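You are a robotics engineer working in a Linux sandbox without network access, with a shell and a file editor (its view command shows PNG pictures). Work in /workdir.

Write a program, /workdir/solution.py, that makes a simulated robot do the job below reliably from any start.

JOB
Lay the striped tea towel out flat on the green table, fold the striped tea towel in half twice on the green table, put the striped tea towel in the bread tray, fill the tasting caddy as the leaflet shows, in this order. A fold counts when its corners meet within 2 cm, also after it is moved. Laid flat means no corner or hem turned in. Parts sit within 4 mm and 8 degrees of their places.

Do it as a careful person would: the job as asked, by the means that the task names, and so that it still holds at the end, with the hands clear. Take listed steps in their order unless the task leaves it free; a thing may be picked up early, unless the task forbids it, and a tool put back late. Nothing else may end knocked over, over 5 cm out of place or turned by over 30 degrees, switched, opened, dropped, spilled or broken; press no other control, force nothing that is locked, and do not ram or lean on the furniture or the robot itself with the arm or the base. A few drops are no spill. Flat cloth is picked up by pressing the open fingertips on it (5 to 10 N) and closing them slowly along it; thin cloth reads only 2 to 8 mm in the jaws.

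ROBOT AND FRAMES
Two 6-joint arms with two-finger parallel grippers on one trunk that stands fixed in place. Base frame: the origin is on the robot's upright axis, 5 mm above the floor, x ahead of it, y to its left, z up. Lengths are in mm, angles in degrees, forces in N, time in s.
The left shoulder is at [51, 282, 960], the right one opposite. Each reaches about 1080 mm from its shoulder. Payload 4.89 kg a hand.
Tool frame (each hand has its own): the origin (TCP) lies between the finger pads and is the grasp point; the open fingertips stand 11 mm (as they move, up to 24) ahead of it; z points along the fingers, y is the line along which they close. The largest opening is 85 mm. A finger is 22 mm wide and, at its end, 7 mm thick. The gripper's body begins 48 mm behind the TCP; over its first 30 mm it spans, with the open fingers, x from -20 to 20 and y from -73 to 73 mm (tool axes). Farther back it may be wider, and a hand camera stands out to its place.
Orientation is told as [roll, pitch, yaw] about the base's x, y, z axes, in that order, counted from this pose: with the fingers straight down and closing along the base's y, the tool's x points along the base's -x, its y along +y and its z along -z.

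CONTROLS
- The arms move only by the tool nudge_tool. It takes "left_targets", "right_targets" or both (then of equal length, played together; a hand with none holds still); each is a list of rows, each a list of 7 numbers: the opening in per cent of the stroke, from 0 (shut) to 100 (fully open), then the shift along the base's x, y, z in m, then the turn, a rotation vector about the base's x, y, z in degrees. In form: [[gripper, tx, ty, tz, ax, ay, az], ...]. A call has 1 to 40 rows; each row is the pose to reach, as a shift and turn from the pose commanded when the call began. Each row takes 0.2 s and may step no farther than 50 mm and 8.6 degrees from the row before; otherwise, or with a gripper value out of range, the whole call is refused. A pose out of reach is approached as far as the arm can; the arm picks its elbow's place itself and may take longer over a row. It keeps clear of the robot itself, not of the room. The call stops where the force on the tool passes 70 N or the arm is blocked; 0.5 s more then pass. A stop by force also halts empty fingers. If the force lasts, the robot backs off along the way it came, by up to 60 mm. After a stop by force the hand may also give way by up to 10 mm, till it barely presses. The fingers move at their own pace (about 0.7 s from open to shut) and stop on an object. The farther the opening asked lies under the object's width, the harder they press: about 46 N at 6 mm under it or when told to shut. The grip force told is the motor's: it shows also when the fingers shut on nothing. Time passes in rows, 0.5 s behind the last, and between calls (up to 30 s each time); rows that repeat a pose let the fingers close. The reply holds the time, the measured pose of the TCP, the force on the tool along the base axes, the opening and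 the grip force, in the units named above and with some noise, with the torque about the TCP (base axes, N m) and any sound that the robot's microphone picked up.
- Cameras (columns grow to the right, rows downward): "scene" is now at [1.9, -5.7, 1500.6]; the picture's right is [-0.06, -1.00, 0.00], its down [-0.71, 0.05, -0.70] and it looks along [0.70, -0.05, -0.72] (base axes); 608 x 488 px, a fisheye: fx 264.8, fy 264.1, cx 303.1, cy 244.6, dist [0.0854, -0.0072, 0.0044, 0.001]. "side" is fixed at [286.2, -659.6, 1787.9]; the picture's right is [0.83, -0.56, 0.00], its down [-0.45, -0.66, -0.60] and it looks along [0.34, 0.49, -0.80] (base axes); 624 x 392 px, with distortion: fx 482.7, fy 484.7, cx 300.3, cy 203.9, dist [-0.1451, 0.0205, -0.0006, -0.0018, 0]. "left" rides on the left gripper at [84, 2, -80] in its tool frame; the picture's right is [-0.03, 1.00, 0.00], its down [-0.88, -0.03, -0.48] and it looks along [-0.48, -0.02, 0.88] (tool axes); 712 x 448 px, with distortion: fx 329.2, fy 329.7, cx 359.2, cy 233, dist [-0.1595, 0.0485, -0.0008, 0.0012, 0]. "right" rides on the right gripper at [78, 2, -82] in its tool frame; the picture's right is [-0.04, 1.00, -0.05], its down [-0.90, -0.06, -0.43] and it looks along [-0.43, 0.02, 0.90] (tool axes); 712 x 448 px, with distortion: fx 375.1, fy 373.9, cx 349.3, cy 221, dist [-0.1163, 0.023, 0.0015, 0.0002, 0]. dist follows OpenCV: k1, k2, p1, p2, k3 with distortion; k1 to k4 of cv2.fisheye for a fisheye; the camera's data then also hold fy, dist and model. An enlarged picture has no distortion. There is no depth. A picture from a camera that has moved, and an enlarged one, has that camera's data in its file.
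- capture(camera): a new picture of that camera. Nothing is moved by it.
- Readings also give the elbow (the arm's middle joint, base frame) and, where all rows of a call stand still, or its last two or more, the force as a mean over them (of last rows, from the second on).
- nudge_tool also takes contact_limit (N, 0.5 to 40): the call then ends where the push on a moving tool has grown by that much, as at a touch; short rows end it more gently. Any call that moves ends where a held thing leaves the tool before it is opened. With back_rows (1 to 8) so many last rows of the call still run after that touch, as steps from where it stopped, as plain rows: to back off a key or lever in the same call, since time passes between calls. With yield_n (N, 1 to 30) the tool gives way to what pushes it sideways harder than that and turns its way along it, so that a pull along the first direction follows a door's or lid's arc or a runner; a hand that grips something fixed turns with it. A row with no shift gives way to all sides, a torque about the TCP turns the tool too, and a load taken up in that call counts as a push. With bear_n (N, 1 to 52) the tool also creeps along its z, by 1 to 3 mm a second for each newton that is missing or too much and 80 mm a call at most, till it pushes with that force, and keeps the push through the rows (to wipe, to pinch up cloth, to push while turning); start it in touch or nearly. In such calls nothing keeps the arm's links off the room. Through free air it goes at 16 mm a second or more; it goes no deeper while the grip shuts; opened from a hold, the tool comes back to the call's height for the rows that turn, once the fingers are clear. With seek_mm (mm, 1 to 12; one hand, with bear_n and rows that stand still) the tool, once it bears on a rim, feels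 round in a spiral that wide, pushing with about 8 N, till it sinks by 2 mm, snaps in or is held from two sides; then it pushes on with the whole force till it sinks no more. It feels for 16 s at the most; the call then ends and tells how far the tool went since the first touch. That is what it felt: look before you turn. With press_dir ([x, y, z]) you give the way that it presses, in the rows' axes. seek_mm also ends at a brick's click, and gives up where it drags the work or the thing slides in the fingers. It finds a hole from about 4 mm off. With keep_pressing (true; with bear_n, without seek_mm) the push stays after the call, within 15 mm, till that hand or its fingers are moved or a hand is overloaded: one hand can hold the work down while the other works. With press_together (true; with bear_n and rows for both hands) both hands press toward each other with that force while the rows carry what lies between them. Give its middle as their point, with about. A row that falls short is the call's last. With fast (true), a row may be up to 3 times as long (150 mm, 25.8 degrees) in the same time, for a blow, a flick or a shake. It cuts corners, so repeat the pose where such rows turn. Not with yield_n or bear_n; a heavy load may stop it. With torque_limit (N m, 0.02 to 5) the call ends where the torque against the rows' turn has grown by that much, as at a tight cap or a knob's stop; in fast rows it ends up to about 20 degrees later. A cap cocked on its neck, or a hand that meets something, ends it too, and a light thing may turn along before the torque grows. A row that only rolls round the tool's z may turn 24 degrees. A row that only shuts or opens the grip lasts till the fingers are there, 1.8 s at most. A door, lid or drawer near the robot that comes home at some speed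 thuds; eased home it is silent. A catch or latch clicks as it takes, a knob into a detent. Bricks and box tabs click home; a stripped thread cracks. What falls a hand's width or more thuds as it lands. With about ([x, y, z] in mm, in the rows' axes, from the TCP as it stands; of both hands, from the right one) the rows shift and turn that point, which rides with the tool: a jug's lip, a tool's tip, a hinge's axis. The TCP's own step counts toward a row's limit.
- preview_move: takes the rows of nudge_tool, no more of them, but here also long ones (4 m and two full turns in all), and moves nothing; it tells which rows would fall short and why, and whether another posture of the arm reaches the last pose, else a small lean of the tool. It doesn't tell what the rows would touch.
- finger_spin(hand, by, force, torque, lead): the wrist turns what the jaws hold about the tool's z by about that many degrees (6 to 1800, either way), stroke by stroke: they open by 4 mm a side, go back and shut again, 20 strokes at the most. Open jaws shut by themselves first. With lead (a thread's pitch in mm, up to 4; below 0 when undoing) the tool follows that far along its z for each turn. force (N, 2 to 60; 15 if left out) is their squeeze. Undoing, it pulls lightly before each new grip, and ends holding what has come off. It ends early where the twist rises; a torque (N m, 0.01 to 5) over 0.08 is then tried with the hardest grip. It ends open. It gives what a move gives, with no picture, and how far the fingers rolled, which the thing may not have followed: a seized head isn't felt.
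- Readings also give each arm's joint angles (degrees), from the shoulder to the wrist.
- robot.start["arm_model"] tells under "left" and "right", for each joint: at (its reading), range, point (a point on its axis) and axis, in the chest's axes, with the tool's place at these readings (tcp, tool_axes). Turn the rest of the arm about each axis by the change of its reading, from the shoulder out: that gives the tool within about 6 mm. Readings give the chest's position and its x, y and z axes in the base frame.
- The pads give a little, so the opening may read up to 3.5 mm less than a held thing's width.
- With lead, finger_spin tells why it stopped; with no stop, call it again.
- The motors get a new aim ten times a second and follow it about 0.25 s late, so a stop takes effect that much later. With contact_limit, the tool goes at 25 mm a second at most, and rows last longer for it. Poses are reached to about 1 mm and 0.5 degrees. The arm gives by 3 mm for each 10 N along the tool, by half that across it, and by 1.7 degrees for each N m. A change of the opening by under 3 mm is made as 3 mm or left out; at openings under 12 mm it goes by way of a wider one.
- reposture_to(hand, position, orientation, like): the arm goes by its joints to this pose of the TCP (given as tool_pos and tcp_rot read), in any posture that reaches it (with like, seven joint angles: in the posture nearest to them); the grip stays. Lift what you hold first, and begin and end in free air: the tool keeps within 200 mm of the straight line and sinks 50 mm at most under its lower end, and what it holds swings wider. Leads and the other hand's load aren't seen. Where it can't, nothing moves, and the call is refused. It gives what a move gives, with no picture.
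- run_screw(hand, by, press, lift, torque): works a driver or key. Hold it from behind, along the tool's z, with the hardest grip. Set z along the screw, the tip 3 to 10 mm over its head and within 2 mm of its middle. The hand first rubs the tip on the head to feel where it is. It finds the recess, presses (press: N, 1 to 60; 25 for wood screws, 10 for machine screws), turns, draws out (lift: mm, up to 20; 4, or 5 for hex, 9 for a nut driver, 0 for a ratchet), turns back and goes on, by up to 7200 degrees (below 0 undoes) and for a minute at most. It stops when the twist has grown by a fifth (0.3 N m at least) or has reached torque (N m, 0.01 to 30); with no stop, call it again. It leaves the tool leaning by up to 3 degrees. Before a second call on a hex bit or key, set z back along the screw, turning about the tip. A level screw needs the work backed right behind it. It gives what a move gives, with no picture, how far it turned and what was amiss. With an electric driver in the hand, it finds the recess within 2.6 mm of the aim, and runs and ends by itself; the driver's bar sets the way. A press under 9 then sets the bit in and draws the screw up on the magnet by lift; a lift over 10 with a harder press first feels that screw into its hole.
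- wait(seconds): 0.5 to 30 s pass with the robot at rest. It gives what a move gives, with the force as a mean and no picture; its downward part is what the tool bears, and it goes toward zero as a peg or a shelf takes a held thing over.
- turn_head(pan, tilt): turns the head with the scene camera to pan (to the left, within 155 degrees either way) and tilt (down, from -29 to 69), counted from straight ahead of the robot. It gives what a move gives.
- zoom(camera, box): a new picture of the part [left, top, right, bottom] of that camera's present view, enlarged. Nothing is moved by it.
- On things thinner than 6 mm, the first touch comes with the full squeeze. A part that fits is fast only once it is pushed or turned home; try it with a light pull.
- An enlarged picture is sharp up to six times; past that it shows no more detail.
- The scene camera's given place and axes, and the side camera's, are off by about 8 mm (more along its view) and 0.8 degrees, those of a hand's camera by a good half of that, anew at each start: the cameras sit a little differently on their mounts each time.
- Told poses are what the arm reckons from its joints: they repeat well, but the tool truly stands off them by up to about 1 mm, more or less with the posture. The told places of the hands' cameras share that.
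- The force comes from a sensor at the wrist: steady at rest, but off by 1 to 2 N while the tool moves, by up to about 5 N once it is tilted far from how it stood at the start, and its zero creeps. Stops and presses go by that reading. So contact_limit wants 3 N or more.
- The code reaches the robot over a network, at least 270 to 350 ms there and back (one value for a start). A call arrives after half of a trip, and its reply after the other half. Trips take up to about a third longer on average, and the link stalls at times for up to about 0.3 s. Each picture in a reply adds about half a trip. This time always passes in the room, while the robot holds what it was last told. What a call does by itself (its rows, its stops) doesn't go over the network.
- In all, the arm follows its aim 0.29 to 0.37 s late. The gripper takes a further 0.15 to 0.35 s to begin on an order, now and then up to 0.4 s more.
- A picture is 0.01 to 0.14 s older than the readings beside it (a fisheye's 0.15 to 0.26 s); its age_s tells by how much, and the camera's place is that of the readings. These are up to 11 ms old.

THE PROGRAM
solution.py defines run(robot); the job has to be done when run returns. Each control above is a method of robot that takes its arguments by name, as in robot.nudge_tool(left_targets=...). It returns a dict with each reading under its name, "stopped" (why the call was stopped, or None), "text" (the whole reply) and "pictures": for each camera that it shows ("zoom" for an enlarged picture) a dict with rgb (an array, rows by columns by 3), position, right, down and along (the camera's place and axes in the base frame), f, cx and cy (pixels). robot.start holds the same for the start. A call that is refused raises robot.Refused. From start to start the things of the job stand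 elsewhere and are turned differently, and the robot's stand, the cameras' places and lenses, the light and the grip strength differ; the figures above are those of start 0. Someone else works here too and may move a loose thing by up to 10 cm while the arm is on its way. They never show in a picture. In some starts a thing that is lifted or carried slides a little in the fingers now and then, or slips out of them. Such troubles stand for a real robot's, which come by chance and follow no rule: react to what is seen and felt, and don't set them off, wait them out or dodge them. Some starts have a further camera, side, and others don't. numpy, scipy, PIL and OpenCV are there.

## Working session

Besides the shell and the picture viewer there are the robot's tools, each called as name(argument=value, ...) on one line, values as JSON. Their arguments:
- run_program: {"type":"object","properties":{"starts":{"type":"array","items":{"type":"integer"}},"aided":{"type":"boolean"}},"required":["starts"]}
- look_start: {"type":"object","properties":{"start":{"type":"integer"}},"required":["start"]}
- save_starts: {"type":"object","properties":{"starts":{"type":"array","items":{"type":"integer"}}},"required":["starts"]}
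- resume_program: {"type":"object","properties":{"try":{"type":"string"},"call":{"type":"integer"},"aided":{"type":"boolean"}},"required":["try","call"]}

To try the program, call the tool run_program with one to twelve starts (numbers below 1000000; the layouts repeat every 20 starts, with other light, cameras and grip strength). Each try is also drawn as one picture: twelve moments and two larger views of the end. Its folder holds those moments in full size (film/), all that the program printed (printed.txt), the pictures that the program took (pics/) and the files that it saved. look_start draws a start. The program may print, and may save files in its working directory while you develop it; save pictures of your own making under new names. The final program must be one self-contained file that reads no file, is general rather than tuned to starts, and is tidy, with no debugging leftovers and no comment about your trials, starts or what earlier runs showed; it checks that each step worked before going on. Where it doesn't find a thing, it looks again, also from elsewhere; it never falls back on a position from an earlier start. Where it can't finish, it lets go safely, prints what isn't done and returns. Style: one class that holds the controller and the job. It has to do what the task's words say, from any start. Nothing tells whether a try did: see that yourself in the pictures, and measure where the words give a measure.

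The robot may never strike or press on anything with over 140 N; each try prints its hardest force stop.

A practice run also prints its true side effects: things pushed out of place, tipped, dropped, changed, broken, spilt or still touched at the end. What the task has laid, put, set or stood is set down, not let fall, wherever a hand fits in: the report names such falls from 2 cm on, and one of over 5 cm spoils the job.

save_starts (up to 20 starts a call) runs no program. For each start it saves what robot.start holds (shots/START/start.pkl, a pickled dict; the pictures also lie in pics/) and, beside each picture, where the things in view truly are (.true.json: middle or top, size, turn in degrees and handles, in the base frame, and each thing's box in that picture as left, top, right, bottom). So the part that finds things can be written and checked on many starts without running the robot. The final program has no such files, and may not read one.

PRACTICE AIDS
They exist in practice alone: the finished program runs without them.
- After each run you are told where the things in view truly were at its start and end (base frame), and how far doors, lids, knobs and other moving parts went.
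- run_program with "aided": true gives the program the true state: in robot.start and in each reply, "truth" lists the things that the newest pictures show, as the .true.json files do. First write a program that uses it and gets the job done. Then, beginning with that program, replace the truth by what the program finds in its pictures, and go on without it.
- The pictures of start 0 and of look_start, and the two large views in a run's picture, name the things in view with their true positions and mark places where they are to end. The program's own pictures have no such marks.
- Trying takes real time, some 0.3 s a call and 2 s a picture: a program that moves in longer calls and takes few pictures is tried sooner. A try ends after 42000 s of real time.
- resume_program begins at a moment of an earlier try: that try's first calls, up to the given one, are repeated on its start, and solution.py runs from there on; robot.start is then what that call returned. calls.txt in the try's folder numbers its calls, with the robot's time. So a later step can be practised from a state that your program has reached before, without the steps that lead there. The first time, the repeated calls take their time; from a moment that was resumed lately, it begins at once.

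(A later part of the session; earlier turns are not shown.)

```bash
cd /workdir && ls && wc -l src/*.py dev.py solution.py && cat dev.py && cat solution.py
```

```text
__pycache__
cal5.pkl
core.py
dev.py
exp.py
lib0.py
m.py
mont.py
pics
runs
shots
solution.py
src
start0
t1.py
t2.py
t3.py
t4.py
t5.py
t6.py
v
  143 src/a_head.py
   57 src/b_calib.py
  178 src/c_things.py
  170 src/m_motion.py
  199 src/n_survey.py
  101 src/p_parts.py
  105 dev.py
   14 solution.py
  967 total
"""development helpers: recorder, loader"""
import pickle,glob,json,time,os,sys,cv2,numpy as np
def load_core():
    ns={}
    for f in sorted(glob.glob('/workdir/src/*.py')): pass
    src=''.join(open(f).read() for f in sorted(glob.glob('/workdir/src/*.py')))
    open('/workdir/core.py','w').write(src)
class Rec:
    def __init__(s,robot):
        s._r=robot; s.start=dict(robot.start); s.Refused=robot.Refused; s.n=0; s.t0=time.time()
        if 'arm_model' not in s.start: s.start['arm_model']=pickle.load(open('/workdir/shots/0/start.pkl','rb'))['arm_model']
        s.truth=s.start.get('truth'); s.f=open('log.txt','a'); s.npic=0
        if 'left_tool_pos' not in s.start: s.start.update(robot.wait(seconds=0.5)); s.n+=1
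        if not all(h in s.start.get('pictures',{}) for h in ('left','right')):
            s.start['pictures']={h:robot.capture(camera=h)['pictures'][h] for h in ('left','right')}; s.n+=2
    def log(s,*a):
        with np.printoptions(precision=1,suppress=True,linewidth=200): print(*a,file=s.f,flush=True)
    def thing(s,name): return [t for t in s.truth if name in t['name']]
    def __getattr__(s,name):
        def call(**kw):
            t=time.time(); r=getattr(s._r,name)(**kw); s.n+=1
            if r.get('truth'): s.truth=r['truth']
            m=f"#{s.n} {name} t={r.get('clock')} real={time.time()-s.t0:.0f}"
            if name=='nudge_tool':
                for h in ('left','right'):
                    if h+'_targets' in kw: m+=f" {h[0].upper()}[{len(kw[h+'_targets'])}] {r[h+'_tool_pos']} {[round(x) for x in r[h+'_tcp_rot']]} F{r[h+'_wrist_force']} g{r[h+'_finger_gap']}"
                m+=' '+str({k:v for k,v in kw.items() if 'targets' not in k} or '')
                if r['stopped']: m+=' STOP '+r['stopped'][:90]
                extra=[l for l in r['text'].split('\n') if not l.startswith(('left_','right_','clock','chest','head','left joints','right joints')) and l.strip() and l not in (r['stopped'] or '')]
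                if extra and not r['stopped']: m+=' TXT '+' | '.join(extra)[:200]
            elif name in('capture','zoom'):
                m+=f" {kw['camera']} pic{s.npic}"; s.npic+=1
                if r.get('truth') and s.thing('towel'): T=s.thing('towel')[0]; m+=f" TRUE {np.array(T['own_corners']).astype(int).tolist()} open {T['lies_open']} top {T['top_z']}"
            s.log(m)
            with open('replies.pkl','ab') as f: pickle.dump((name,kw,{**r,'pictures':{c:{**p,'rgb':cv2.imencode('.png',p['rgb'],[cv2.IMWRITE_PNG_COMPRESSION,1])[1]} for c,p in r.get('pictures',{}).items()}}),f)
            return r
        return call
def pics(run):
    out=[]
    for f in sorted(glob.glob(run+'/pics/*.png'),key=lambda f:int(os.path.basename(f).split('_')[0])):
        if os.path.basename(f).startswith('000'): continue
        out.append(f)
    return out
def pic(f):
    p=json.load(open(f[:-4]+'.json')); p['rgb']=cv2.imread(f)[...,::-1].copy(); return p
def replies(run):
    out=[]
    with open(run+'/replies.pkl','rb') as f:
        while True:
            try: out.append(pickle.load(f))
            except EOFError: return out
def sheet(name,ims,cols,rgb=True):
    H=max(i.shape[0] for i in ims); W=max(i.shape[1] for i in ims)
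    ims=[np.dstack([i]*3) if i.ndim==2 else i for i in ims]
    ims=[np.pad(i,((0,H-i.shape[0]+2),(0,W-i.shape[1]+2),(0,0))) for i in ims]
    ims+=[ims[0]*0]*(-len(ims)%cols)
    im=np.vstack([np.hstack(ims[i:i+cols]) for i in range(0,len(ims),cols)]).astype(np.uint8)
    cv2.imwrite(name,im[...,::-1] if rgb else im)
def label(im,t,p=(4,16)):
    im=np.ascontiguousarray(im); cv2.putText(im,str(t),p,0,.55,(255,0,255),2); return im
def offline(cls=None):
    import core,types
    st=pickle.load(open('/workdir/shots/0/start.pkl','rb'))
    return (cls or core.TeaTable)(types.SimpleNamespace(start=st))
def sub(f,a,b,n=1):
    p=glob.glob(f'/workdir/src/{f}*.py')[0]; s=open(p).read(); assert s.count(a)>=1 and (n==0 or s.count(a)==n),(f,a,s.count(a)); open(p,'w').write(s.replace(a,b)); load_core()
def redef(f,code):
    """replace (or append) the functions given in code in src file f"""
    import re
    p=glob.glob(f'/workdir/src/{f}*.py')[0]; s=open(p).read()
    ind=re.search(r'^( *)def ',code,re.M).group(1)
    for part in re.split(rf'^(?={ind}def )',code,flags=re.M):
        if not part.strip(): continue
        name=re.match(r' *def (\w+)',part).group(1); part=part.rstrip('\n')+'\n'
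        m=re.search(rf'^{ind}def {name}\(.*\n(?:\n*{ind}    .*\n)*',s,re.M)
        s=s[:m.start()]+part+s[m.end():] if m else s+('\n' if ind else '\n\n')+part
    open(p,'w').write(s); load_core()
def undef(f,*names):
    import re
    p=glob.glob(f'/workdir/src/{f}*.py')[0]; s=open(p).read()
    for name in names:
        m=re.search(rf'(?<=\n)\n+^( {{0,4}})def {name}\(.*\n(?:\n*\1    .*\n)*',s,re.M); s=s[:m.start()]+s[m.end():]
    open(p,'w').write(s); load_core()

def decode(r): return {**r,'pictures':{c:{**p,'rgb':cv2.imdecode(p['rgb'],1)} for c,p in r['pictures'].items()}}
def save(j,name):
    pickle.dump({**{k:v for k,v in j.__dict__.items() if k!='robot' and not callable(v)},'ncall':j.robot.n},open(f'state_{name}.pkl','wb')); j.robot.log('STATE',name,'call',j.robot.n)
def restore(j,run,name,live=True):
    d=pickle.load(open(f'/workdir/runs/{run}/state_{name}.pkl','rb'))
    if live: j.robot.n+=d['ncall']
    j.__dict__.update(d); return j
def startno(): return int(os.getcwd().split('start')[-1].split('_')[0])
def trace(cls,*names):
    for n in names:
        def w(self,*a,_f=getattr(cls,n),_n=n,**k):
            t=time.process_time(); r=_f(self,*a,**k); self.robot.log('>>',_n,short(a),'=',short(r),f'cpu {time.process_time()-t:.1f}'); return r
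        setattr(cls,n,w)
def short(x):
    if isinstance(x,dict): return {k:short(v) for k,v in x.items() if k not in('rgb',)} if 'rgb' not in x else 'view'
    if isinstance(x,(list,tuple)): return [short(v) for v in x]
    if isinstance(x,np.ndarray): return np.round(x.astype(float),1).tolist() if x.size<9 else 'arr'
    if isinstance(x,(float,np.floating)): return round(float(x),2)
    if isinstance(x,(np.bool_,np.integer)): return x.item()
    return x
if __name__=='__main__': load_core()
import sys
sys.path.insert(0,'/workdir')
from core import *
from dev import *
trace(TeaTable,'plan_carry','spot_part','carry_part','survey')
def run(robot):
    r=Rec(robot); j=TeaTable(r)
    j.survey(); save(j,'survey')
    r.log('MAP',short([j.floor,j.edge,j.ahead,j.breadth,j.caddy,j.tray,j.parts]))
    c=j.caddy; S=placed(SOCKETS*j.scale,c[:2],wrap(c[2]+90,180)-90)
    for part,s in zip(j.parts,S):
        for k in range(3):
            if j.carry_part(part,s,11*j.scale): break
    j.swing('right',j.vantage('right',c[:2],0,280,8),settle=1); j.look('right',at(c[:2]+120*ring(8),j.floor+30))
```

```bash
cd /workdir && cat src/a_head.py src/b_calib.py src/c_things.py
```

```text
"""Lay a tea towel flat, fold it twice, put it in the bread tray and fill the tasting caddy.

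Lengths are in mm and angles in degrees, in the base frame, unless a name says otherwise.
"""
import itertools

import cv2
import numpy as np
from scipy import ndimage, optimize
from scipy.spatial.transform import Rotation

HANDS = ("left", "right")
SIDE = {"left": 1.0, "right": -1.0}
OTHER = {"left": "right", "right": "left"}
UP = np.array([0.0, 0.0, 1.0])
FINGERS_DOWN = np.diag([-1.0, 1.0, -1.0])
CELL = 2.5
LEVELS = np.array([3.0, 26.0, 36.0, 56.0, 90.0, 130.0, 175.0, 240.0, 330.0])


class Trouble(Exception):
    """A step of the job could not be done."""


# ---------------------------------------------------------------- geometry

def unit(v):
    v = np.asarray(v, float)
    return v / max(np.linalg.norm(v), 1e-9)


def dist(a, b):
    return float(np.linalg.norm(np.asarray(a, float) - b))


def heading(angle):
    return np.array([np.cos(np.radians(angle)), np.sin(np.radians(angle))])


def bearing(v):
    return float(np.degrees(np.arctan2(v[1], v[0])))


def across(v):
    return np.array([-v[1], v[0]])


def wrap(angle, period=360.0):
    return (angle + period / 2) % period - period / 2


def at(xy, z):
    """Points of the plane, put at a height."""
    xy = np.asarray(xy, float)[..., :2]
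    return np.concatenate([xy, np.broadcast_to(z, xy.shape[:-1])[..., None]], axis=-1)


def turn(rotvec):
    return Rotation.from_rotvec(rotvec, degrees=True).as_matrix()


def turn_between(a, b):
    return Rotation.from_matrix(b @ a.T).as_rotvec(degrees=True)


def attitude(yaw=0.0, lean=0.0, toward=0.0):
    """Tool axes: fingers down and turned by yaw, then leant so that they point toward a bearing."""
    return turn(-lean * at(across(heading(toward)), 0.0)) @ turn(yaw * UP) @ FINGERS_DOWN


def tip_reach(opening):
    """How far the fingertips stand ahead of the TCP."""
    return float(np.interp(opening, [0, 35, 55, 70, 85], [24.0, 23.5, 20.5, 16.5, 11.0]))


def finger_balls(opening):
    """Both fingers as balls (x, y, z, radius) in the tool frame."""
    half, tip = opening / 2, tip_reach(opening)
    shape = [(6, half + 4, tip - 5, 5.5), (5, half + 6, tip - 18, 7), (4, half + 9, tip - 32, 10),
             (0, half + 18, tip - 50, 18), (0, 38 + 0.18 * opening, -60, 22)]
    return np.unique([(a * x, b * y, z, r) for x, y, z, r in shape for a in (1, -1) for b in (1, -1)], axis=0)


# ---------------------------------------------------------------- cameras

def project(view, points):
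    """Pixels of base-frame points; points that the lens cannot see land far outside the picture."""
    q = (np.asarray(points, float) - view["origin"]) @ view["axes"].T
    depth = np.maximum(q[..., 2], 1e-6)
    x, y = q[..., 0] / depth, q[..., 1] / depth
    r2 = np.minimum(x * x + y * y, 1e4)
    k = view["dist"]
    if view["fisheye"]:
        r = np.sqrt(r2) + 1e-12
        t = np.arctan(r)
        gain = t * np.polyval([k[3], k[2], k[1], k[0], 1.0], t * t) / r
        u, v = x * gain, y * gain
    else:
        gain = np.polyval([k[4], k[1], k[0], 1.0], r2)
        u = x * gain + 2 * k[2] * x * y + k[3] * (r2 + 2 * x * x)
        v = y * gain + k[2] * (r2 + 2 * y * y) + 2 * k[3] * x * y
    pixels = np.stack([u, v], axis=-1) * view["focal"] + view["centre"]
    return np.where((r2 > (30.0 if view["fisheye"] else 3.0))[..., None], -1e4, pixels)


def rays(view, pixels):
    """Unit directions, in the base frame, of pixels."""
    pixels = np.asarray(pixels, float).reshape(-1, 1, 2)
    lens = np.diag([*view["focal"], 1.0])
    lens[:2, 2] = view["centre"]
    if view["fisheye"]:
        flat = cv2.fisheye.undistortPoints(pixels, lens, view["dist"])
    else:
        flat = cv2.undistortPointsIter(pixels, lens, view["dist"], None, None, (cv2.TERM_CRITERIA_COUNT, 30, 0))
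    directions = at(flat[:, 0], 1.0) @ view["axes"]
    return directions / np.linalg.norm(directions, axis=1, keepdims=True)


def make_view(picture, error=np.zeros(6)):
    """A picture with its camera model; error is the mount's shift and turn in the camera's axes."""
    axes = np.array([picture["right"], picture["down"], picture["along"]], float)
    return {"rgb": np.asarray(picture["rgb"], np.uint8),
            "origin": np.asarray(picture["position"], float) + error[:3] @ axes,
            "axes": turn(error[3:]) @ axes,
            "focal": np.array([picture["f"], picture.get("fy", picture["f"])], float),
            "centre": np.array([picture["cx"], picture["cy"]], float),
            "dist": np.asarray(picture.get("dist", np.zeros(5)), float),
            "fisheye": picture.get("model") == "fisheye"}


def sample(view, points, image=None):
    """What the picture shows at a 2-D array of base-frame points, and which of them it covers."""
    image = view["rgb"] if image is None else image
    pixels = project(view, points).astype(np.float32)
    seen = np.all((pixels >= 0) & (pixels <= np.array(image.shape[1::-1]) - 1), axis=-1)
    if "hidden" in view:
        seen &= cv2.remap(view["hidden"], pixels, None, cv2.INTER_NEAREST) == 0
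    return cv2.remap(image, pixels, None, cv2.INTER_LINEAR), seen


def grid(low, high, step=1.0):
    """Plane points of a map whose columns run along x and whose rows run along y."""
    return np.stack(np.meshgrid(np.arange(low[0], high[0], step), np.arange(low[1], high[1], step)), axis=-1)


def meet(origin_a, rays_a, origin_b, rays_b):
    """Where pairs of rays pass closest, and by how much they miss each other."""
    normal = np.cross(rays_a, rays_b)
    size = np.maximum(np.linalg.norm(normal, axis=-1, keepdims=True), 1e-6)
    between = origin_b - origin_a
    miss = np.sum(between * normal / size, axis=-1, keepdims=True)
    along = np.sum(np.cross(between, rays_b) * normal, axis=-1, keepdims=True) / size ** 2
    return origin_a + along * rays_a + miss * normal / size / 2, miss[..., 0]


def on_plane(view, pixels, height):
    directions = rays(view, pixels)
    return (view["origin"] + directions * (height - view["origin"][2]) / directions[:, 2:])[:, :2]


def landmarks(view, height):
    """Pixels and descriptors of marks in a picture, taken from above so that all views of them agree."""
    middle = on_plane(view, view["centre"], height)[0]
    low, step = middle - 380, 0.7
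    image, seen = sample(view, at(grid(low, middle + 380, step), height))
    grey = cv2.cvtColor(image, cv2.COLOR_RGB2GRAY)
    sift = cv2.SIFT_create(2500, contrastThreshold=0.008)
    keys = {key.pt: key for key in sift.detect(grey, cv2.erode(seen.astype(np.uint8), np.ones((15, 15))))}
    keys, descriptors = sift.compute(grey, [cv2.KeyPoint(*k.pt, k.size, 0, k.response, k.octave) for k in keys.values()])
    return project(view, at(low + step * np.array([key.pt for key in keys]), height)), descriptors


def calibrate(shots, height):
    """Mount errors that make the rays to common marks meet, and those marks; shots are (camera, picture)."""
    cameras = sorted({camera for camera, _ in shots})
    views = [make_view(picture) for _, picture in shots]
    marks = [landmarks(view, height) for view in views]
    pairs = []
    for a, b in itertools.combinations(range(len(shots)), 2):
        found = [(m.queryIdx, m.trainIdx) for m, n in cv2.BFMatcher().knnMatch(marks[a][1], marks[b][1], k=2)
                 if m.distance < 0.75 * n.distance]
        if len(found) >= 5:
            ray_a, ray_b = (rays(views[i], marks[i][0][np.array(found)[:, k]]) for k, i in enumerate((a, b)))
            points, miss = meet(views[a]["origin"], ray_a, views[b]["origin"], ray_b)
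            good = (abs(miss) < 25) & (abs(points[:, 2] - height) < 150)
            pairs.append((a, ray_a[good] @ views[a]["axes"].T, b, ray_b[good] @ views[b]["axes"].T))

    def crossings(errors):
        moved = [make_view(picture, errors.reshape(-1, 6)[cameras.index(camera)]) for camera, picture in shots]
        met = [meet(moved[a]["origin"], ray_a @ moved[a]["axes"], moved[b]["origin"], ray_b @ moved[b]["axes"])
               for a, ray_a, b, ray_b in pairs]
        return np.concatenate([m[0] for m in met]), np.concatenate([m[1] for m in met])

    spread = np.tile([5.0, 5.0, 7.0, 0.6, 0.6, 0.6], len(cameras))
    errors = np.zeros(len(spread))
    for scale in (5.0, 1.0, 0.4):
        errors = optimize.least_squares(lambda e: np.r_[crossings(e)[1], 0.4 * e / spread], errors,
                                        loss="cauchy", f_scale=scale, x_scale=spread).x
    points, miss = crossings(errors)
    return dict(zip(cameras, errors.reshape(-1, 6))), points[abs(miss) < 0.7]


# ---------------------------------------------------------------- things on the table

JARS = ("red", "orange", "purple")
PART_RADIUS, POT_BORE = 17.4, 14.3
PART_HEIGHT = {"pot": 47.9, "red": 42.4, "orange": 42.4, "purple": 42.4}
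TRAY_HEIGHT = 30.0
SOCKET_PITCH, SOCKET_RADIUS, SOCKET_HEIGHT = 55.6, 24.5, 21.9
SOCKETS = SOCKET_PITCH * np.array([(column, row) for row in (0.5, -0.5) for column in (-1, 0, 1)])


def disc(radius):
    return cv2.getStructuringElement(cv2.MORPH_ELLIPSE, (2 * int(radius) + 1,) * 2)


def grow(mask, radius):
    return cv2.dilate(mask.astype(np.uint8), disc(radius)) > 0


def shrink(mask, radius):
    return cv2.erode(mask.astype(np.uint8), disc(radius)) > 0


def blobs(mask, least=1):
    """The connected parts of a mask, largest first."""
    labels, _ = ndimage.label(mask)
    sizes = np.bincount(labels.ravel())[1:]
    return [labels == k + 1 for k in np.argsort(-sizes) if sizes[k] >= least]


def outline(mask):
    contours, _ = cv2.findContours(mask.astype(np.uint8), cv2.RETR_EXTERNAL, cv2.CHAIN_APPROX_NONE)
    return max(contours, key=len)[:, 0].astype(np.float32)


def ring(count):
    return heading(np.arange(count) * 360.0 / count).T


def placed(points, middle, angle):
    """Points of a thing's own frame in the base frame."""
    return np.asarray(points, float) @ np.array([heading(angle), heading(angle + 90)]) + middle


def shades(rgb):
    """Log lightness (of green), redness and blueness."""
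    log = np.log(np.asarray(rgb, np.float32) + 8)
    return np.stack([log[..., 1], log[..., 0] - log[..., 1], log[..., 2] - log[..., 1]], axis=-1)


def table_shade(rgb):
    """The shade of the table among some pixels: the least red one that is common."""
    shade = shades(rgb).reshape(-1, 3)
    shade = shade[abs(shade[:, 1] - np.percentile(shade[:, 1], 15)) <= 0.07]
    return np.median(shade, axis=0)


def is_table(tint):
    """Which pixels show the table top, lit or in shadow; a tint is a shade less the table's."""
    return (tint[..., 1] < 0.1) & (tint[..., 2] < 0.15) & (tint[..., 0] > -1.5)


def colour_name(tint):
    angle, strength = hue(tint)
    if strength < 0.2:
        return "pot" if tint[1] > 0.08 else None
    if 36 < angle < 110:
        return "purple"
    if -30 < angle < 36 and strength > 0.5:
        return "red"
    return "orange" if -100 < angle <= -30 and tint[0] > -0.5 else None


def find_parts(view, floor, low, high, scale=1.0):
    """Jars and pots by their round tops, as (kind, place, clarity)."""
    height = floor + 45 * scale
    image, seen = sample(view, at(grid(low, high), height))
    log = cv2.GaussianBlur(np.log(image.astype(np.float32) + 20), (0, 0), 0.7)
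    slope_y, slope_x = np.gradient(log, axis=(0, 1))
    radii = PART_RADIUS * scale * np.array([0.84, 0.92, 1.0, 1.08])
    votes = np.zeros((len(radii), *seen.shape), np.float32)
    for x, y in ring(24)[:12].astype(np.float32):
        radial, sideways = (abs(slope_x * a + slope_y * b).max(axis=-1) for a, b in ((x, y), (-y, x)))
        edge = cv2.dilate(np.clip((radial - 2 * sideways) / 0.03, 0, 1), disc(1))
        for vote, radius in zip(votes, radii):
            for sign in (1, -1):
                vote += np.roll(edge, (round(sign * radius * y), round(sign * radius * x)), (0, 1)) / 24
    votes = cv2.GaussianBlur(votes.max(axis=0), (0, 0), 0.8) * shrink(seen, 20)
    tint = shades(image) - view["table"]
    parts = []
    for row, column in np.argwhere((votes > 0.7) & (votes == cv2.dilate(votes, np.ones((25, 25))))):
        spots = np.array([column, row]) + np.arange(1, 20 * scale)[:, None, None] * ring(24)
        patch = cv2.remap(tint, spots.astype(np.float32), None, cv2.INTER_LINEAR)
        middle = np.median(patch[:14], axis=(0, 1))
        kind = colour_name(middle)
        even = np.mean(abs(patch[:14, :, 1:] - middle[1:]).max(axis=-1) < (0.15 if kind == "pot" else 0.45))
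        hollow = np.mean(patch[13:, :, 0].max(axis=0) > patch[10:14, :, 0].min(axis=0) + 0.12)
        if kind and even > 0.85 and (kind != "pot" or hollow > 0.7 and patch[13:, :, 0].max(axis=0).min() > -0.3):
            place = on_plane(view, project(view, at(low + np.array([column, row]), height)),
                             floor + PART_HEIGHT[kind] * scale)[0]
            parts.append((kind, place, float(votes[row, column])))
    return parts


def fit_circles(views, circles, start, steps):
    """Fit parameters so that circles follow edges; circles(p) gives middles, radius, height and the edge's sign."""
    images = [cv2.GaussianBlur(np.log(view["rgb"].astype(np.float32) + 20), (0, 0), 1.0) for view in views]
    spokes = ring(48)

    def weakness(p, width):
        middles, radius, height, sign = circles(p)
        total = 0.0
        for view, image in zip(views, images):
            (inner, seen), (outer, also) = (sample(view, at(middles[:, None] + (radius + d) * spokes, height), image)
                                            for d in (-width, width))
            step = sign * (inner - outer).mean(axis=-1) if sign else abs(inner - outer).max(axis=-1)
            total -= np.mean(np.arcsinh(step / 0.15) * seen * also)
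        return total / len(views)

    best = np.array(start, float)
    for width in (2.5, 1.2, 0.6):
        simplex = np.vstack([best, best + np.diag(steps) * width])
        best = optimize.minimize(weakness, best, (width,), "Nelder-Mead",
                                 options={"initial_simplex": simplex, "xatol": 0.02, "fatol": 1e-3}).x
    return best, -weakness(best, 1.2)


def hue(tint):
    """Hue angle (red near 0, blue above, yellow below) and strength of colour."""
    red, blue = tint[..., 1] - 0.22, tint[..., 2] - 0.05
    return np.degrees(np.arctan2(blue, red)), np.hypot(red, blue)


def is_wood(tint):
    """Warm colours of any kind: wood is told from stripes and lids by its breadth."""
    angle, strength = hue(tint)
    return (strength > 0.17) & (tint[..., 1] > 0.25) & (angle < 75) & (angle > -100)


def is_red(tint):
    angle, strength = hue(tint)
    return (strength > 0.4) & (abs(angle) < 33)


def find_caddy(view, floor, low, high):
    """Middle, direction of the rows and scale of the caddy's grid of sockets, or None."""
    image, seen = sample(view, at(grid(low, high), floor + 12))
    wood = ndimage.binary_fill_holes(is_wood(shades(cv2.blur(image, (3, 3))) - view["table"]) & seen)
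    fits = []
    for piece in blobs(grow(shrink(wood, 30), 30), 10000):
        middle, sides, angle = cv2.minAreaRect(outline(piece))
        if max(sides) < 225:
            start = [*(low + middle), angle + 90 * (sides[1] > sides[0]), max(sides) / 175]
            fits.append(fit_circles([view], lambda p: (placed(SOCKETS * p[3], p[:2], p[2]), SOCKET_RADIUS * p[3],
                                                       floor + SOCKET_HEIGHT * p[3], 1), start, [1.5, 1.5, 1, 0.01]))
    fit, clarity = max(fits, key=lambda f: f[1], default=(None, 0))
    return fit if clarity > 0.5 else None


def centre_part(views, kind, place, foot, scale):
    """The exact place of a part's top, and with several views also the height of its foot."""
    radius, sign = (POT_BORE, -1) if kind == "pot" else (PART_RADIUS, 0)
    free = len(views) > 1
    fit, clarity = fit_circles(views, lambda p: (p[None, :2], radius * scale,
                                                 (p[2] if free else foot) + PART_HEIGHT[kind] * scale, sign),
                               [*place, foot][:2 + free], [1.0] * (2 + free))
    return fit[:2], fit[2] if free else foot, clarity


def find_tray(view, floor, low, high):
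    """Middle, direction of the long side, length and width of the tray, or None."""
    image, seen = sample(view, at(grid(low, high, 2), floor + TRAY_HEIGHT))
    for piece in blobs(grow(shrink(is_wood(shades(image) - view["table"]) & seen, 12), 12), 8000):
        middle, sides, angle = cv2.minAreaRect(outline(piece) * 2)
        if 150 < min(sides) < 260 and 215 < max(sides) < 330 and 4 * piece.sum() > 0.7 * np.prod(sides):
            return low + middle, wrap(angle + 90 * (sides[1] > sides[0]), 180), max(sides), min(sides)
    return None
```

```bash
cd /workdir && cat src/m_motion.py src/p_parts.py
```

```text
class TeaTable:
    """The controller of both arms and the job."""

    def __init__(self, robot):
        self.robot = robot
        self.state = dict(robot.start)
        self.aim = {hand: self.pose(hand) for hand in HANDS}
        self.opening = {hand: min(self.gap(hand), 85.0) for hand in HANDS}
        self.arm = {hand: self.measure_arm(hand) for hand in HANDS}
        self.mount = {camera: np.zeros(6) for camera in (*HANDS, "scene")}
        self.cells = grid((400, -800), (1350, 850), CELL)
        self.top = np.ones(self.cells.shape[:2], bool)
        self.floor = 750.0
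        self.scale = 1.0
        self.parts = []

    # ------------------------------------------------------------ arms

    def pose(self, hand):
        axes = Rotation.from_euler("xyz", self.state[hand + "_tcp_rot"], degrees=True).as_matrix()
        return np.array(self.state[hand + "_tool_pos"], float), axes @ FINGERS_DOWN

    def gap(self, hand):
        return float(self.state[hand + "_finger_gap"])

    def force(self, hand):
        return np.array(self.state[hand + "_wrist_force"], float)

    def measure_arm(self, hand):
        """The arm's link lengths and the place of its camera."""
        model = self.robot.start["arm_model"][hand]
        point, axis = np.array(model["point"]), np.array(model["axis"])
        upper, lower = (np.linalg.norm(np.cross(point[a] - point[b], axis[1])) for a, b in ((1, 3), (3, 4)))
        position, axes = self.pose(hand)
        camera = self.robot.start["pictures"][hand]
        return {"base": point[0] + self.state["chest position"], "upper": upper, "lower": lower,
                "offset": (point[5] - point[0]) @ axis[1],
                "wrist": abs((point[6] - point[5]) @ axis[5]),
                "tool": abs((point[5] - model["tcp"]) @ axis[6]),
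                "camera": (np.array(camera["position"]) - 14 * np.array(camera["along"]) - position) @ axes}

    def play(self, rows, **options):
        """Send rows of (position, axes, opening) for one or both hands; tell whether they ran to the end."""
        count = len(next(iter(rows.values())))
        for first in range(0, count, 40):
            batch = {hand: rows[hand][first:first + 40] for hand in rows}
            targets = {hand + "_targets": [[float(np.clip(opening / 0.85, 0, 100)),
                                            *((position - self.aim[hand][0]) / 1000).tolist(),
                                            *turn_between(self.aim[hand][1], axes).tolist()]
                                           for position, axes, opening in batch[hand]] for hand in batch}
            self.state.update(self.robot.nudge_tool(**targets, **options))
            for hand in batch:
                position, axes, self.opening[hand] = batch[hand][-1]
                reached, reached_axes = self.pose(hand)
                off = dist(position, reached) > 2.5 or np.linalg.norm(turn_between(axes, reached_axes)) > 1.5
                share = 1.0 if off or self.state["stopped"] else 0.3
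                self.aim[hand] = (position + share * (reached - position),
                                  turn(share * turn_between(axes, reached_axes)) @ axes)
            if self.state["stopped"]:
                return False
        return True

    def move(self, paths, speed=220.0, settle=0, **options):
        """Lead hands together through equally many (position, axes, opening) waypoints; None keeps a value."""
        rows = {hand: [] for hand in paths}
        last = {hand: (*self.aim[hand], self.opening[hand]) for hand in paths}
        for waypoints in zip(*paths.values()):
            goal = {hand: tuple(old if new is None else new for old, new in zip(last[hand], waypoint))
                    for hand, waypoint in zip(paths, waypoints)}
            spin = {hand: turn_between(last[hand][1], goal[hand][1]) for hand in paths}
            count = int(max(max(dist(goal[hand][0], last[hand][0]) / (0.2 * speed),
                                np.linalg.norm(spin[hand]) / 8.0) for hand in paths)) + 1
            for hand in paths:
                shift = goal[hand][0] - last[hand][0]
                rows[hand] += [(last[hand][0] + shift * k / count, turn(spin[hand] * k / count) @ last[hand][1],
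                                goal[hand][2]) for k in range(1, count + 1)]
            last = goal
        return self.play({hand: rows[hand] + rows[hand][-1:] * settle for hand in rows}, **options)

    def wrist_joints(self, hand, position, axes):
        """The three wrist joints' places at a tool pose, from the tool inward."""
        arm = self.arm[hand]
        last = position - arm["tool"] * axes[:, 2]
        out = (last - arm["base"])[:2]
        swing = np.degrees(np.arcsin(np.clip(arm["offset"] / np.linalg.norm(out), -1, 1)))
        normal = at(across(heading(bearing(out) - swing)), 0.0)
        middle = last - arm["wrist"] * unit(np.cross(axes[:, 2], normal))
        return last, middle, middle - arm["offset"] * normal

    def slack(self, hand, position, axes):
        """How much farther the arm could stretch at a tool pose."""
        arm = self.arm[hand]
        return arm["upper"] + arm["lower"] - dist(self.wrist_joints(hand, position, axes)[2], arm["base"])

    def outward(self, hand, place):
        """The bearing of a place from the arm's base."""
        return bearing(place[:2] - self.arm[hand]["base"][:2])

    def balls(self, hand, position, axes, opening):
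        """Hand, wrist and the end of the forearm at a tool pose, as balls (x, y, z, radius)."""
        arm = self.arm[hand]
        tool = np.vstack([finger_balls(opening), [*arm["camera"], 27],
                          [(0, 0, -z, r) for z, r in ((75, 36), (115, 55), (160, 42), (200, 42), (248, 48))]])
        last, middle, first = self.wrist_joints(hand, position, axes)
        span = min(dist(first, arm["base"]), arm["upper"] + arm["lower"])
        inward = unit(arm["base"] - first)
        cosine = (span ** 2 + arm["lower"] ** 2 - arm["upper"] ** 2) / (2 * span * arm["lower"])
        forearm = cosine * inward + np.sqrt(max(1 - cosine ** 2, 0)) * unit(UP - inward[2] * inward)
        wrist = [(last + middle) / 2, middle, (middle + first) / 2, *(first + k * forearm for k in (0, 70, 140, 210))]
        return np.vstack([np.c_[position + tool[:, :3] @ axes.T, tool[:, 3]], np.c_[wrist, np.full(len(wrist), 50.0)]])

    def fingertips(self, place, height, axes, opening):
        """The waypoint that has the fingertips' lowest edge at this height over a place on the table."""
        overhang = 11 * abs(axes[2, 0]) + (opening / 2 + 7) * abs(axes[2, 1])
        return at(place, self.floor + height + overhang) - tip_reach(opening) * axes[:, 2], axes, opening

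    def travel(self, goals, height=130.0, **options):
        """Bring hands to waypoints by way of a height over the table, turning each wrist within its range."""
        paths = {}
        for hand, (position, axes, opening) in goals.items():
            start, start_axes = self.aim[hand]
            lifted, over = (at(p, max(p[2], self.floor + height)) for p in (start, position))
            yaws = [self.wrist_yaw(hand, p, a) for p, a in ((start, start_axes), (position, axes))]
            halfway = turn((yaws[1] - yaws[0]) / 2 * UP) @ start_axes
            halfway = turn(turn_between(halfway, turn((yaws[0] - yaws[1]) / 2 * UP) @ axes) / 2) @ halfway
            middle = (lifted + over) / 2
            while self.slack(hand, middle, halfway) < 5:
                middle = middle + 10 * unit(self.arm[hand]["base"] - middle) * [1, 1, 0.2]
            paths[hand] = [(lifted, None, None), (middle, halfway, opening), (over, axes, opening), (position, None, None)]
        return self.move(paths, **options) and self.arrived(goals)

    def arrived(self, goals):
        return all(dist(self.pose(hand)[0], goal[0]) < 4 for hand, goal in goals.items())

    def rest(self, hand):
        """A waypoint out of the way of the other arm and of the head's view."""
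        return self.arm[hand]["base"] + [430, SIDE[hand] * 40, 110], attitude(), 85.0

    def look(self, camera, around=None):
        """A new view with the table's shade; with base-frame points given, one that is enlarged on them."""
        view = self.tinted(self.unmasked(camera, self.robot.capture(camera=camera)["pictures"][camera]))
        if around is None:
            return view
        pixels = np.clip(project(view, around), 0, view["rgb"].shape[1::-1])
        box = np.r_[np.floor(pixels.min(axis=0)), np.ceil(pixels.max(axis=0))].astype(int)
        if min(box[2:] - box[:2]) < 20:
            return view
        return self.tinted(self.unmasked(camera, self.robot.zoom(camera=camera, box=box.tolist())["pictures"]["zoom"]))

    def unmasked(self, camera, picture, pose=None):
        """The view of a picture, without the parts that the camera's own fingers hide."""
        view = make_view(picture, self.mount[camera])
        if camera in HANDS:
            position, axes, opening = pose or (*self.pose(camera), self.gap(camera))
            view["hidden"] = np.zeros(view["rgb"].shape[:2], np.uint8)
            half, tip = opening / 2, tip_reach(opening)
            finger = [(13, half - 2, tip + 2), (13, half + 11, tip + 2), (14, half - 2, tip - 40), (15, half + 23, tip - 40)]
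            links = finger[2:] + [(22, 5, -50), (22, 76, -50), (20, half + 35, tip - 48)]
            for shape, side in itertools.product((finger, links), (1, -1)):
                points = np.array([(a * x, side * y, z) for x, y, z in shape for a in (1, -1)]) @ axes.T + position
                pixels = project(view, points)
                cv2.fillConvexPoly(view["hidden"], cv2.convexHull(pixels[pixels[:, 0] > -1e3].astype(np.int32)), 1)
        return view

    def wrist_yaw(self, hand, position, axes):
        """The tool's yaw, counted without a jump over the range of the arm's last joint."""
        straight = self.outward(hand, self.wrist_joints(hand, position, axes)[2])
        return straight + wrap(bearing([axes[1, 1] - axes[0, 0], -axes[1, 0] - axes[0, 1]]) - straight)

    # ------------------------------------------------------------ jars and pots

    def part_grip(self, part, foot, axes, opening, lift=0.0, place=None):
        """The waypoint at which the pads lie on the upper half of a part."""
        place = part["place"] if place is None else place
        pads = at(place, self.floor + foot + lift + PART_HEIGHT[part["kind"]] * self.scale - 10)
        return pads - 10 * axes[:, 2], axes, opening

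    def plan_carry(self, part, goal, foot, extra=0.0):
        """The hand and its axes for taking a part and for setting it down upright, with room at both ends."""
        room = self.room_map(np.maximum(self.relief([p for p in self.parts if p is not part]), extra))
        width, plans = 36 * self.scale, []
        for hand, lean in itertools.product(("right", "left"), (0, 10, -10, 18, -18, 25, -25, -32, -38)):
            ends = []
            for place, level, opening, wish in ((part["place"], part.get("foot", 0), width + 14, 12),
                                                (goal, foot, width + 8, 7)):
                choices = [(-1e3, None)]
                for spin in range(-150, 151, 10) if lean >= 0 else (*range(110, 171, 10), *range(-170, -109, 10)):
                    yaw = self.outward(hand, place) + SIDE[hand] * 9 + spin
                    grip = self.part_grip(part, level, attitude(yaw, lean, yaw), opening, place=place)
                    if min(self.slack(hand, grip[0] + lift * UP, grip[1]) for lift in (0, 90)) > 6:
                        free = self.clearance(room, self.balls(hand, *grip))
                        choices.append((min(free - wish, 0) - 0.02 * abs(spin), grip[1]))
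                ends.append(max(choices, key=lambda choice: choice[0]))
            plans.append((ends[0][0] + ends[1][0] - 0.15 * abs(lean), hand, ends[0][1], ends[1][1]))
            if plans[-1][0] > -3:
                break
        merit, *plan = max(plans, key=lambda p: p[0])
        if merit < -100:
            raise Trouble(f"the {part['kind']} part is out of reach")
        return plan

    def spot_part(self, hand, part, reach):
        """Look for a part within some reach of its place and note where it stands; tell how far that is off."""
        old = part["place"]
        view = self.look(hand)
        others = [p["place"] for p in self.parts if p is not part]
        found = [p["place"] for p in self.sightings([view], old - reach - 45, old + reach + 45)
                 if p["kind"] == part["kind"] and all(dist(p["place"], other) > 25 for other in others)]
        if not found:
            return None
        part["place"] = centre_part([view], part["kind"], found[0], self.floor + part.get("foot", 0), self.scale)[0]
        return dist(old, part["place"])

    def swing(self, hand, goal, height=130.0, **options):
        """Travel with one hand, turning the wrist the way that keeps it within its range; the other hand rests."""
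        if dist(self.aim[OTHER[hand]][0], self.rest(OTHER[hand])[0]) > 20:
            self.travel({OTHER[hand]: self.rest(OTHER[hand])})
        return self.travel({hand: goal}, height, **options)

    def take_part(self, part, goal, foot, extra):
        """Find a part anew, grip it and lift it; tell the hand and its axes for setting it down, or None."""
        for yaw, height in ((0, 270), (50, 340), (-50, 380)):
            hand = "right" if self.on_table(part["place"])[1] < 100 else "left"
            self.swing(hand, self.vantage(hand, part["place"], self.outward(hand, part["place"]) + yaw, height, 5),
                       settle=1)
            if self.spot_part(hand, part, 130) is not None:
                break
        else:
            return None
        width = 36 * self.scale
        hand, axes, end_axes = self.plan_carry(part, goal, foot, extra)
        level = part.get("foot", 0)
        if not self.swing(hand, self.part_grip(part, level, axes, width + 14, 42), settle=1):
            return None
        shift = self.spot_part(hand, part, 15)
        if shift is None or shift > 8:
            return None
        grip = self.part_grip(part, level, axes, width + 14)
        if self.move({hand: [self.part_grip(part, level, axes, width + 14, 30), grip]}, speed=50, contact_limit=6):
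            self.move({hand: [(None, None, width - 7)]}, settle=2)
            if abs(self.gap(hand) - width) < 4.5 and self.state[hand + "_gripper_force"] > 5:
                return hand, end_axes
            self.move({hand: [(None, None, width + 14)]})
        self.move({hand: [(grip[0] + 70 * UP, None, None)]})
        return None

    def holds_part(self, hand):
        return self.gap(hand) > 36 * self.scale - 5

    def carry_part(self, part, goal, foot=0.0, extra=0.0):
        """Move a part to a place on the table, or into a socket whose floor is at foot; tell whether it got there."""
        taken = self.take_part(part, goal, foot, extra)
        if taken is None:
            return False
        hand, axes = taken
        start = part["place"]
        rim = SOCKET_HEIGHT * self.scale - foot if foot else 0.0
        there = self.swing(hand, self.part_grip(part, foot, axes, None, rim + 8, goal), 125, speed=160, settle=1)
        if not self.holds_part(hand):
            part.update(place=self.pose(hand)[0][:2], foot=0.0)
            return False
        if not there:
            goal, foot, axes = start, part.get("foot", 0), self.aim[hand][1]
            self.swing(hand, self.part_grip(part, foot, axes, None, 20, goal), 125, speed=160)
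        self.move({hand: [self.part_grip(part, foot, axes, None, -6, goal)]}, speed=15, contact_limit=5)
        self.move({hand: [(None, None, 36 * self.scale + 8)]}, settle=1)
        self.move({hand: [(self.aim[hand][0] + 60 * UP, None, None)]}, speed=120)
        part.update(place=np.array(goal), foot=foot)
        return there
```

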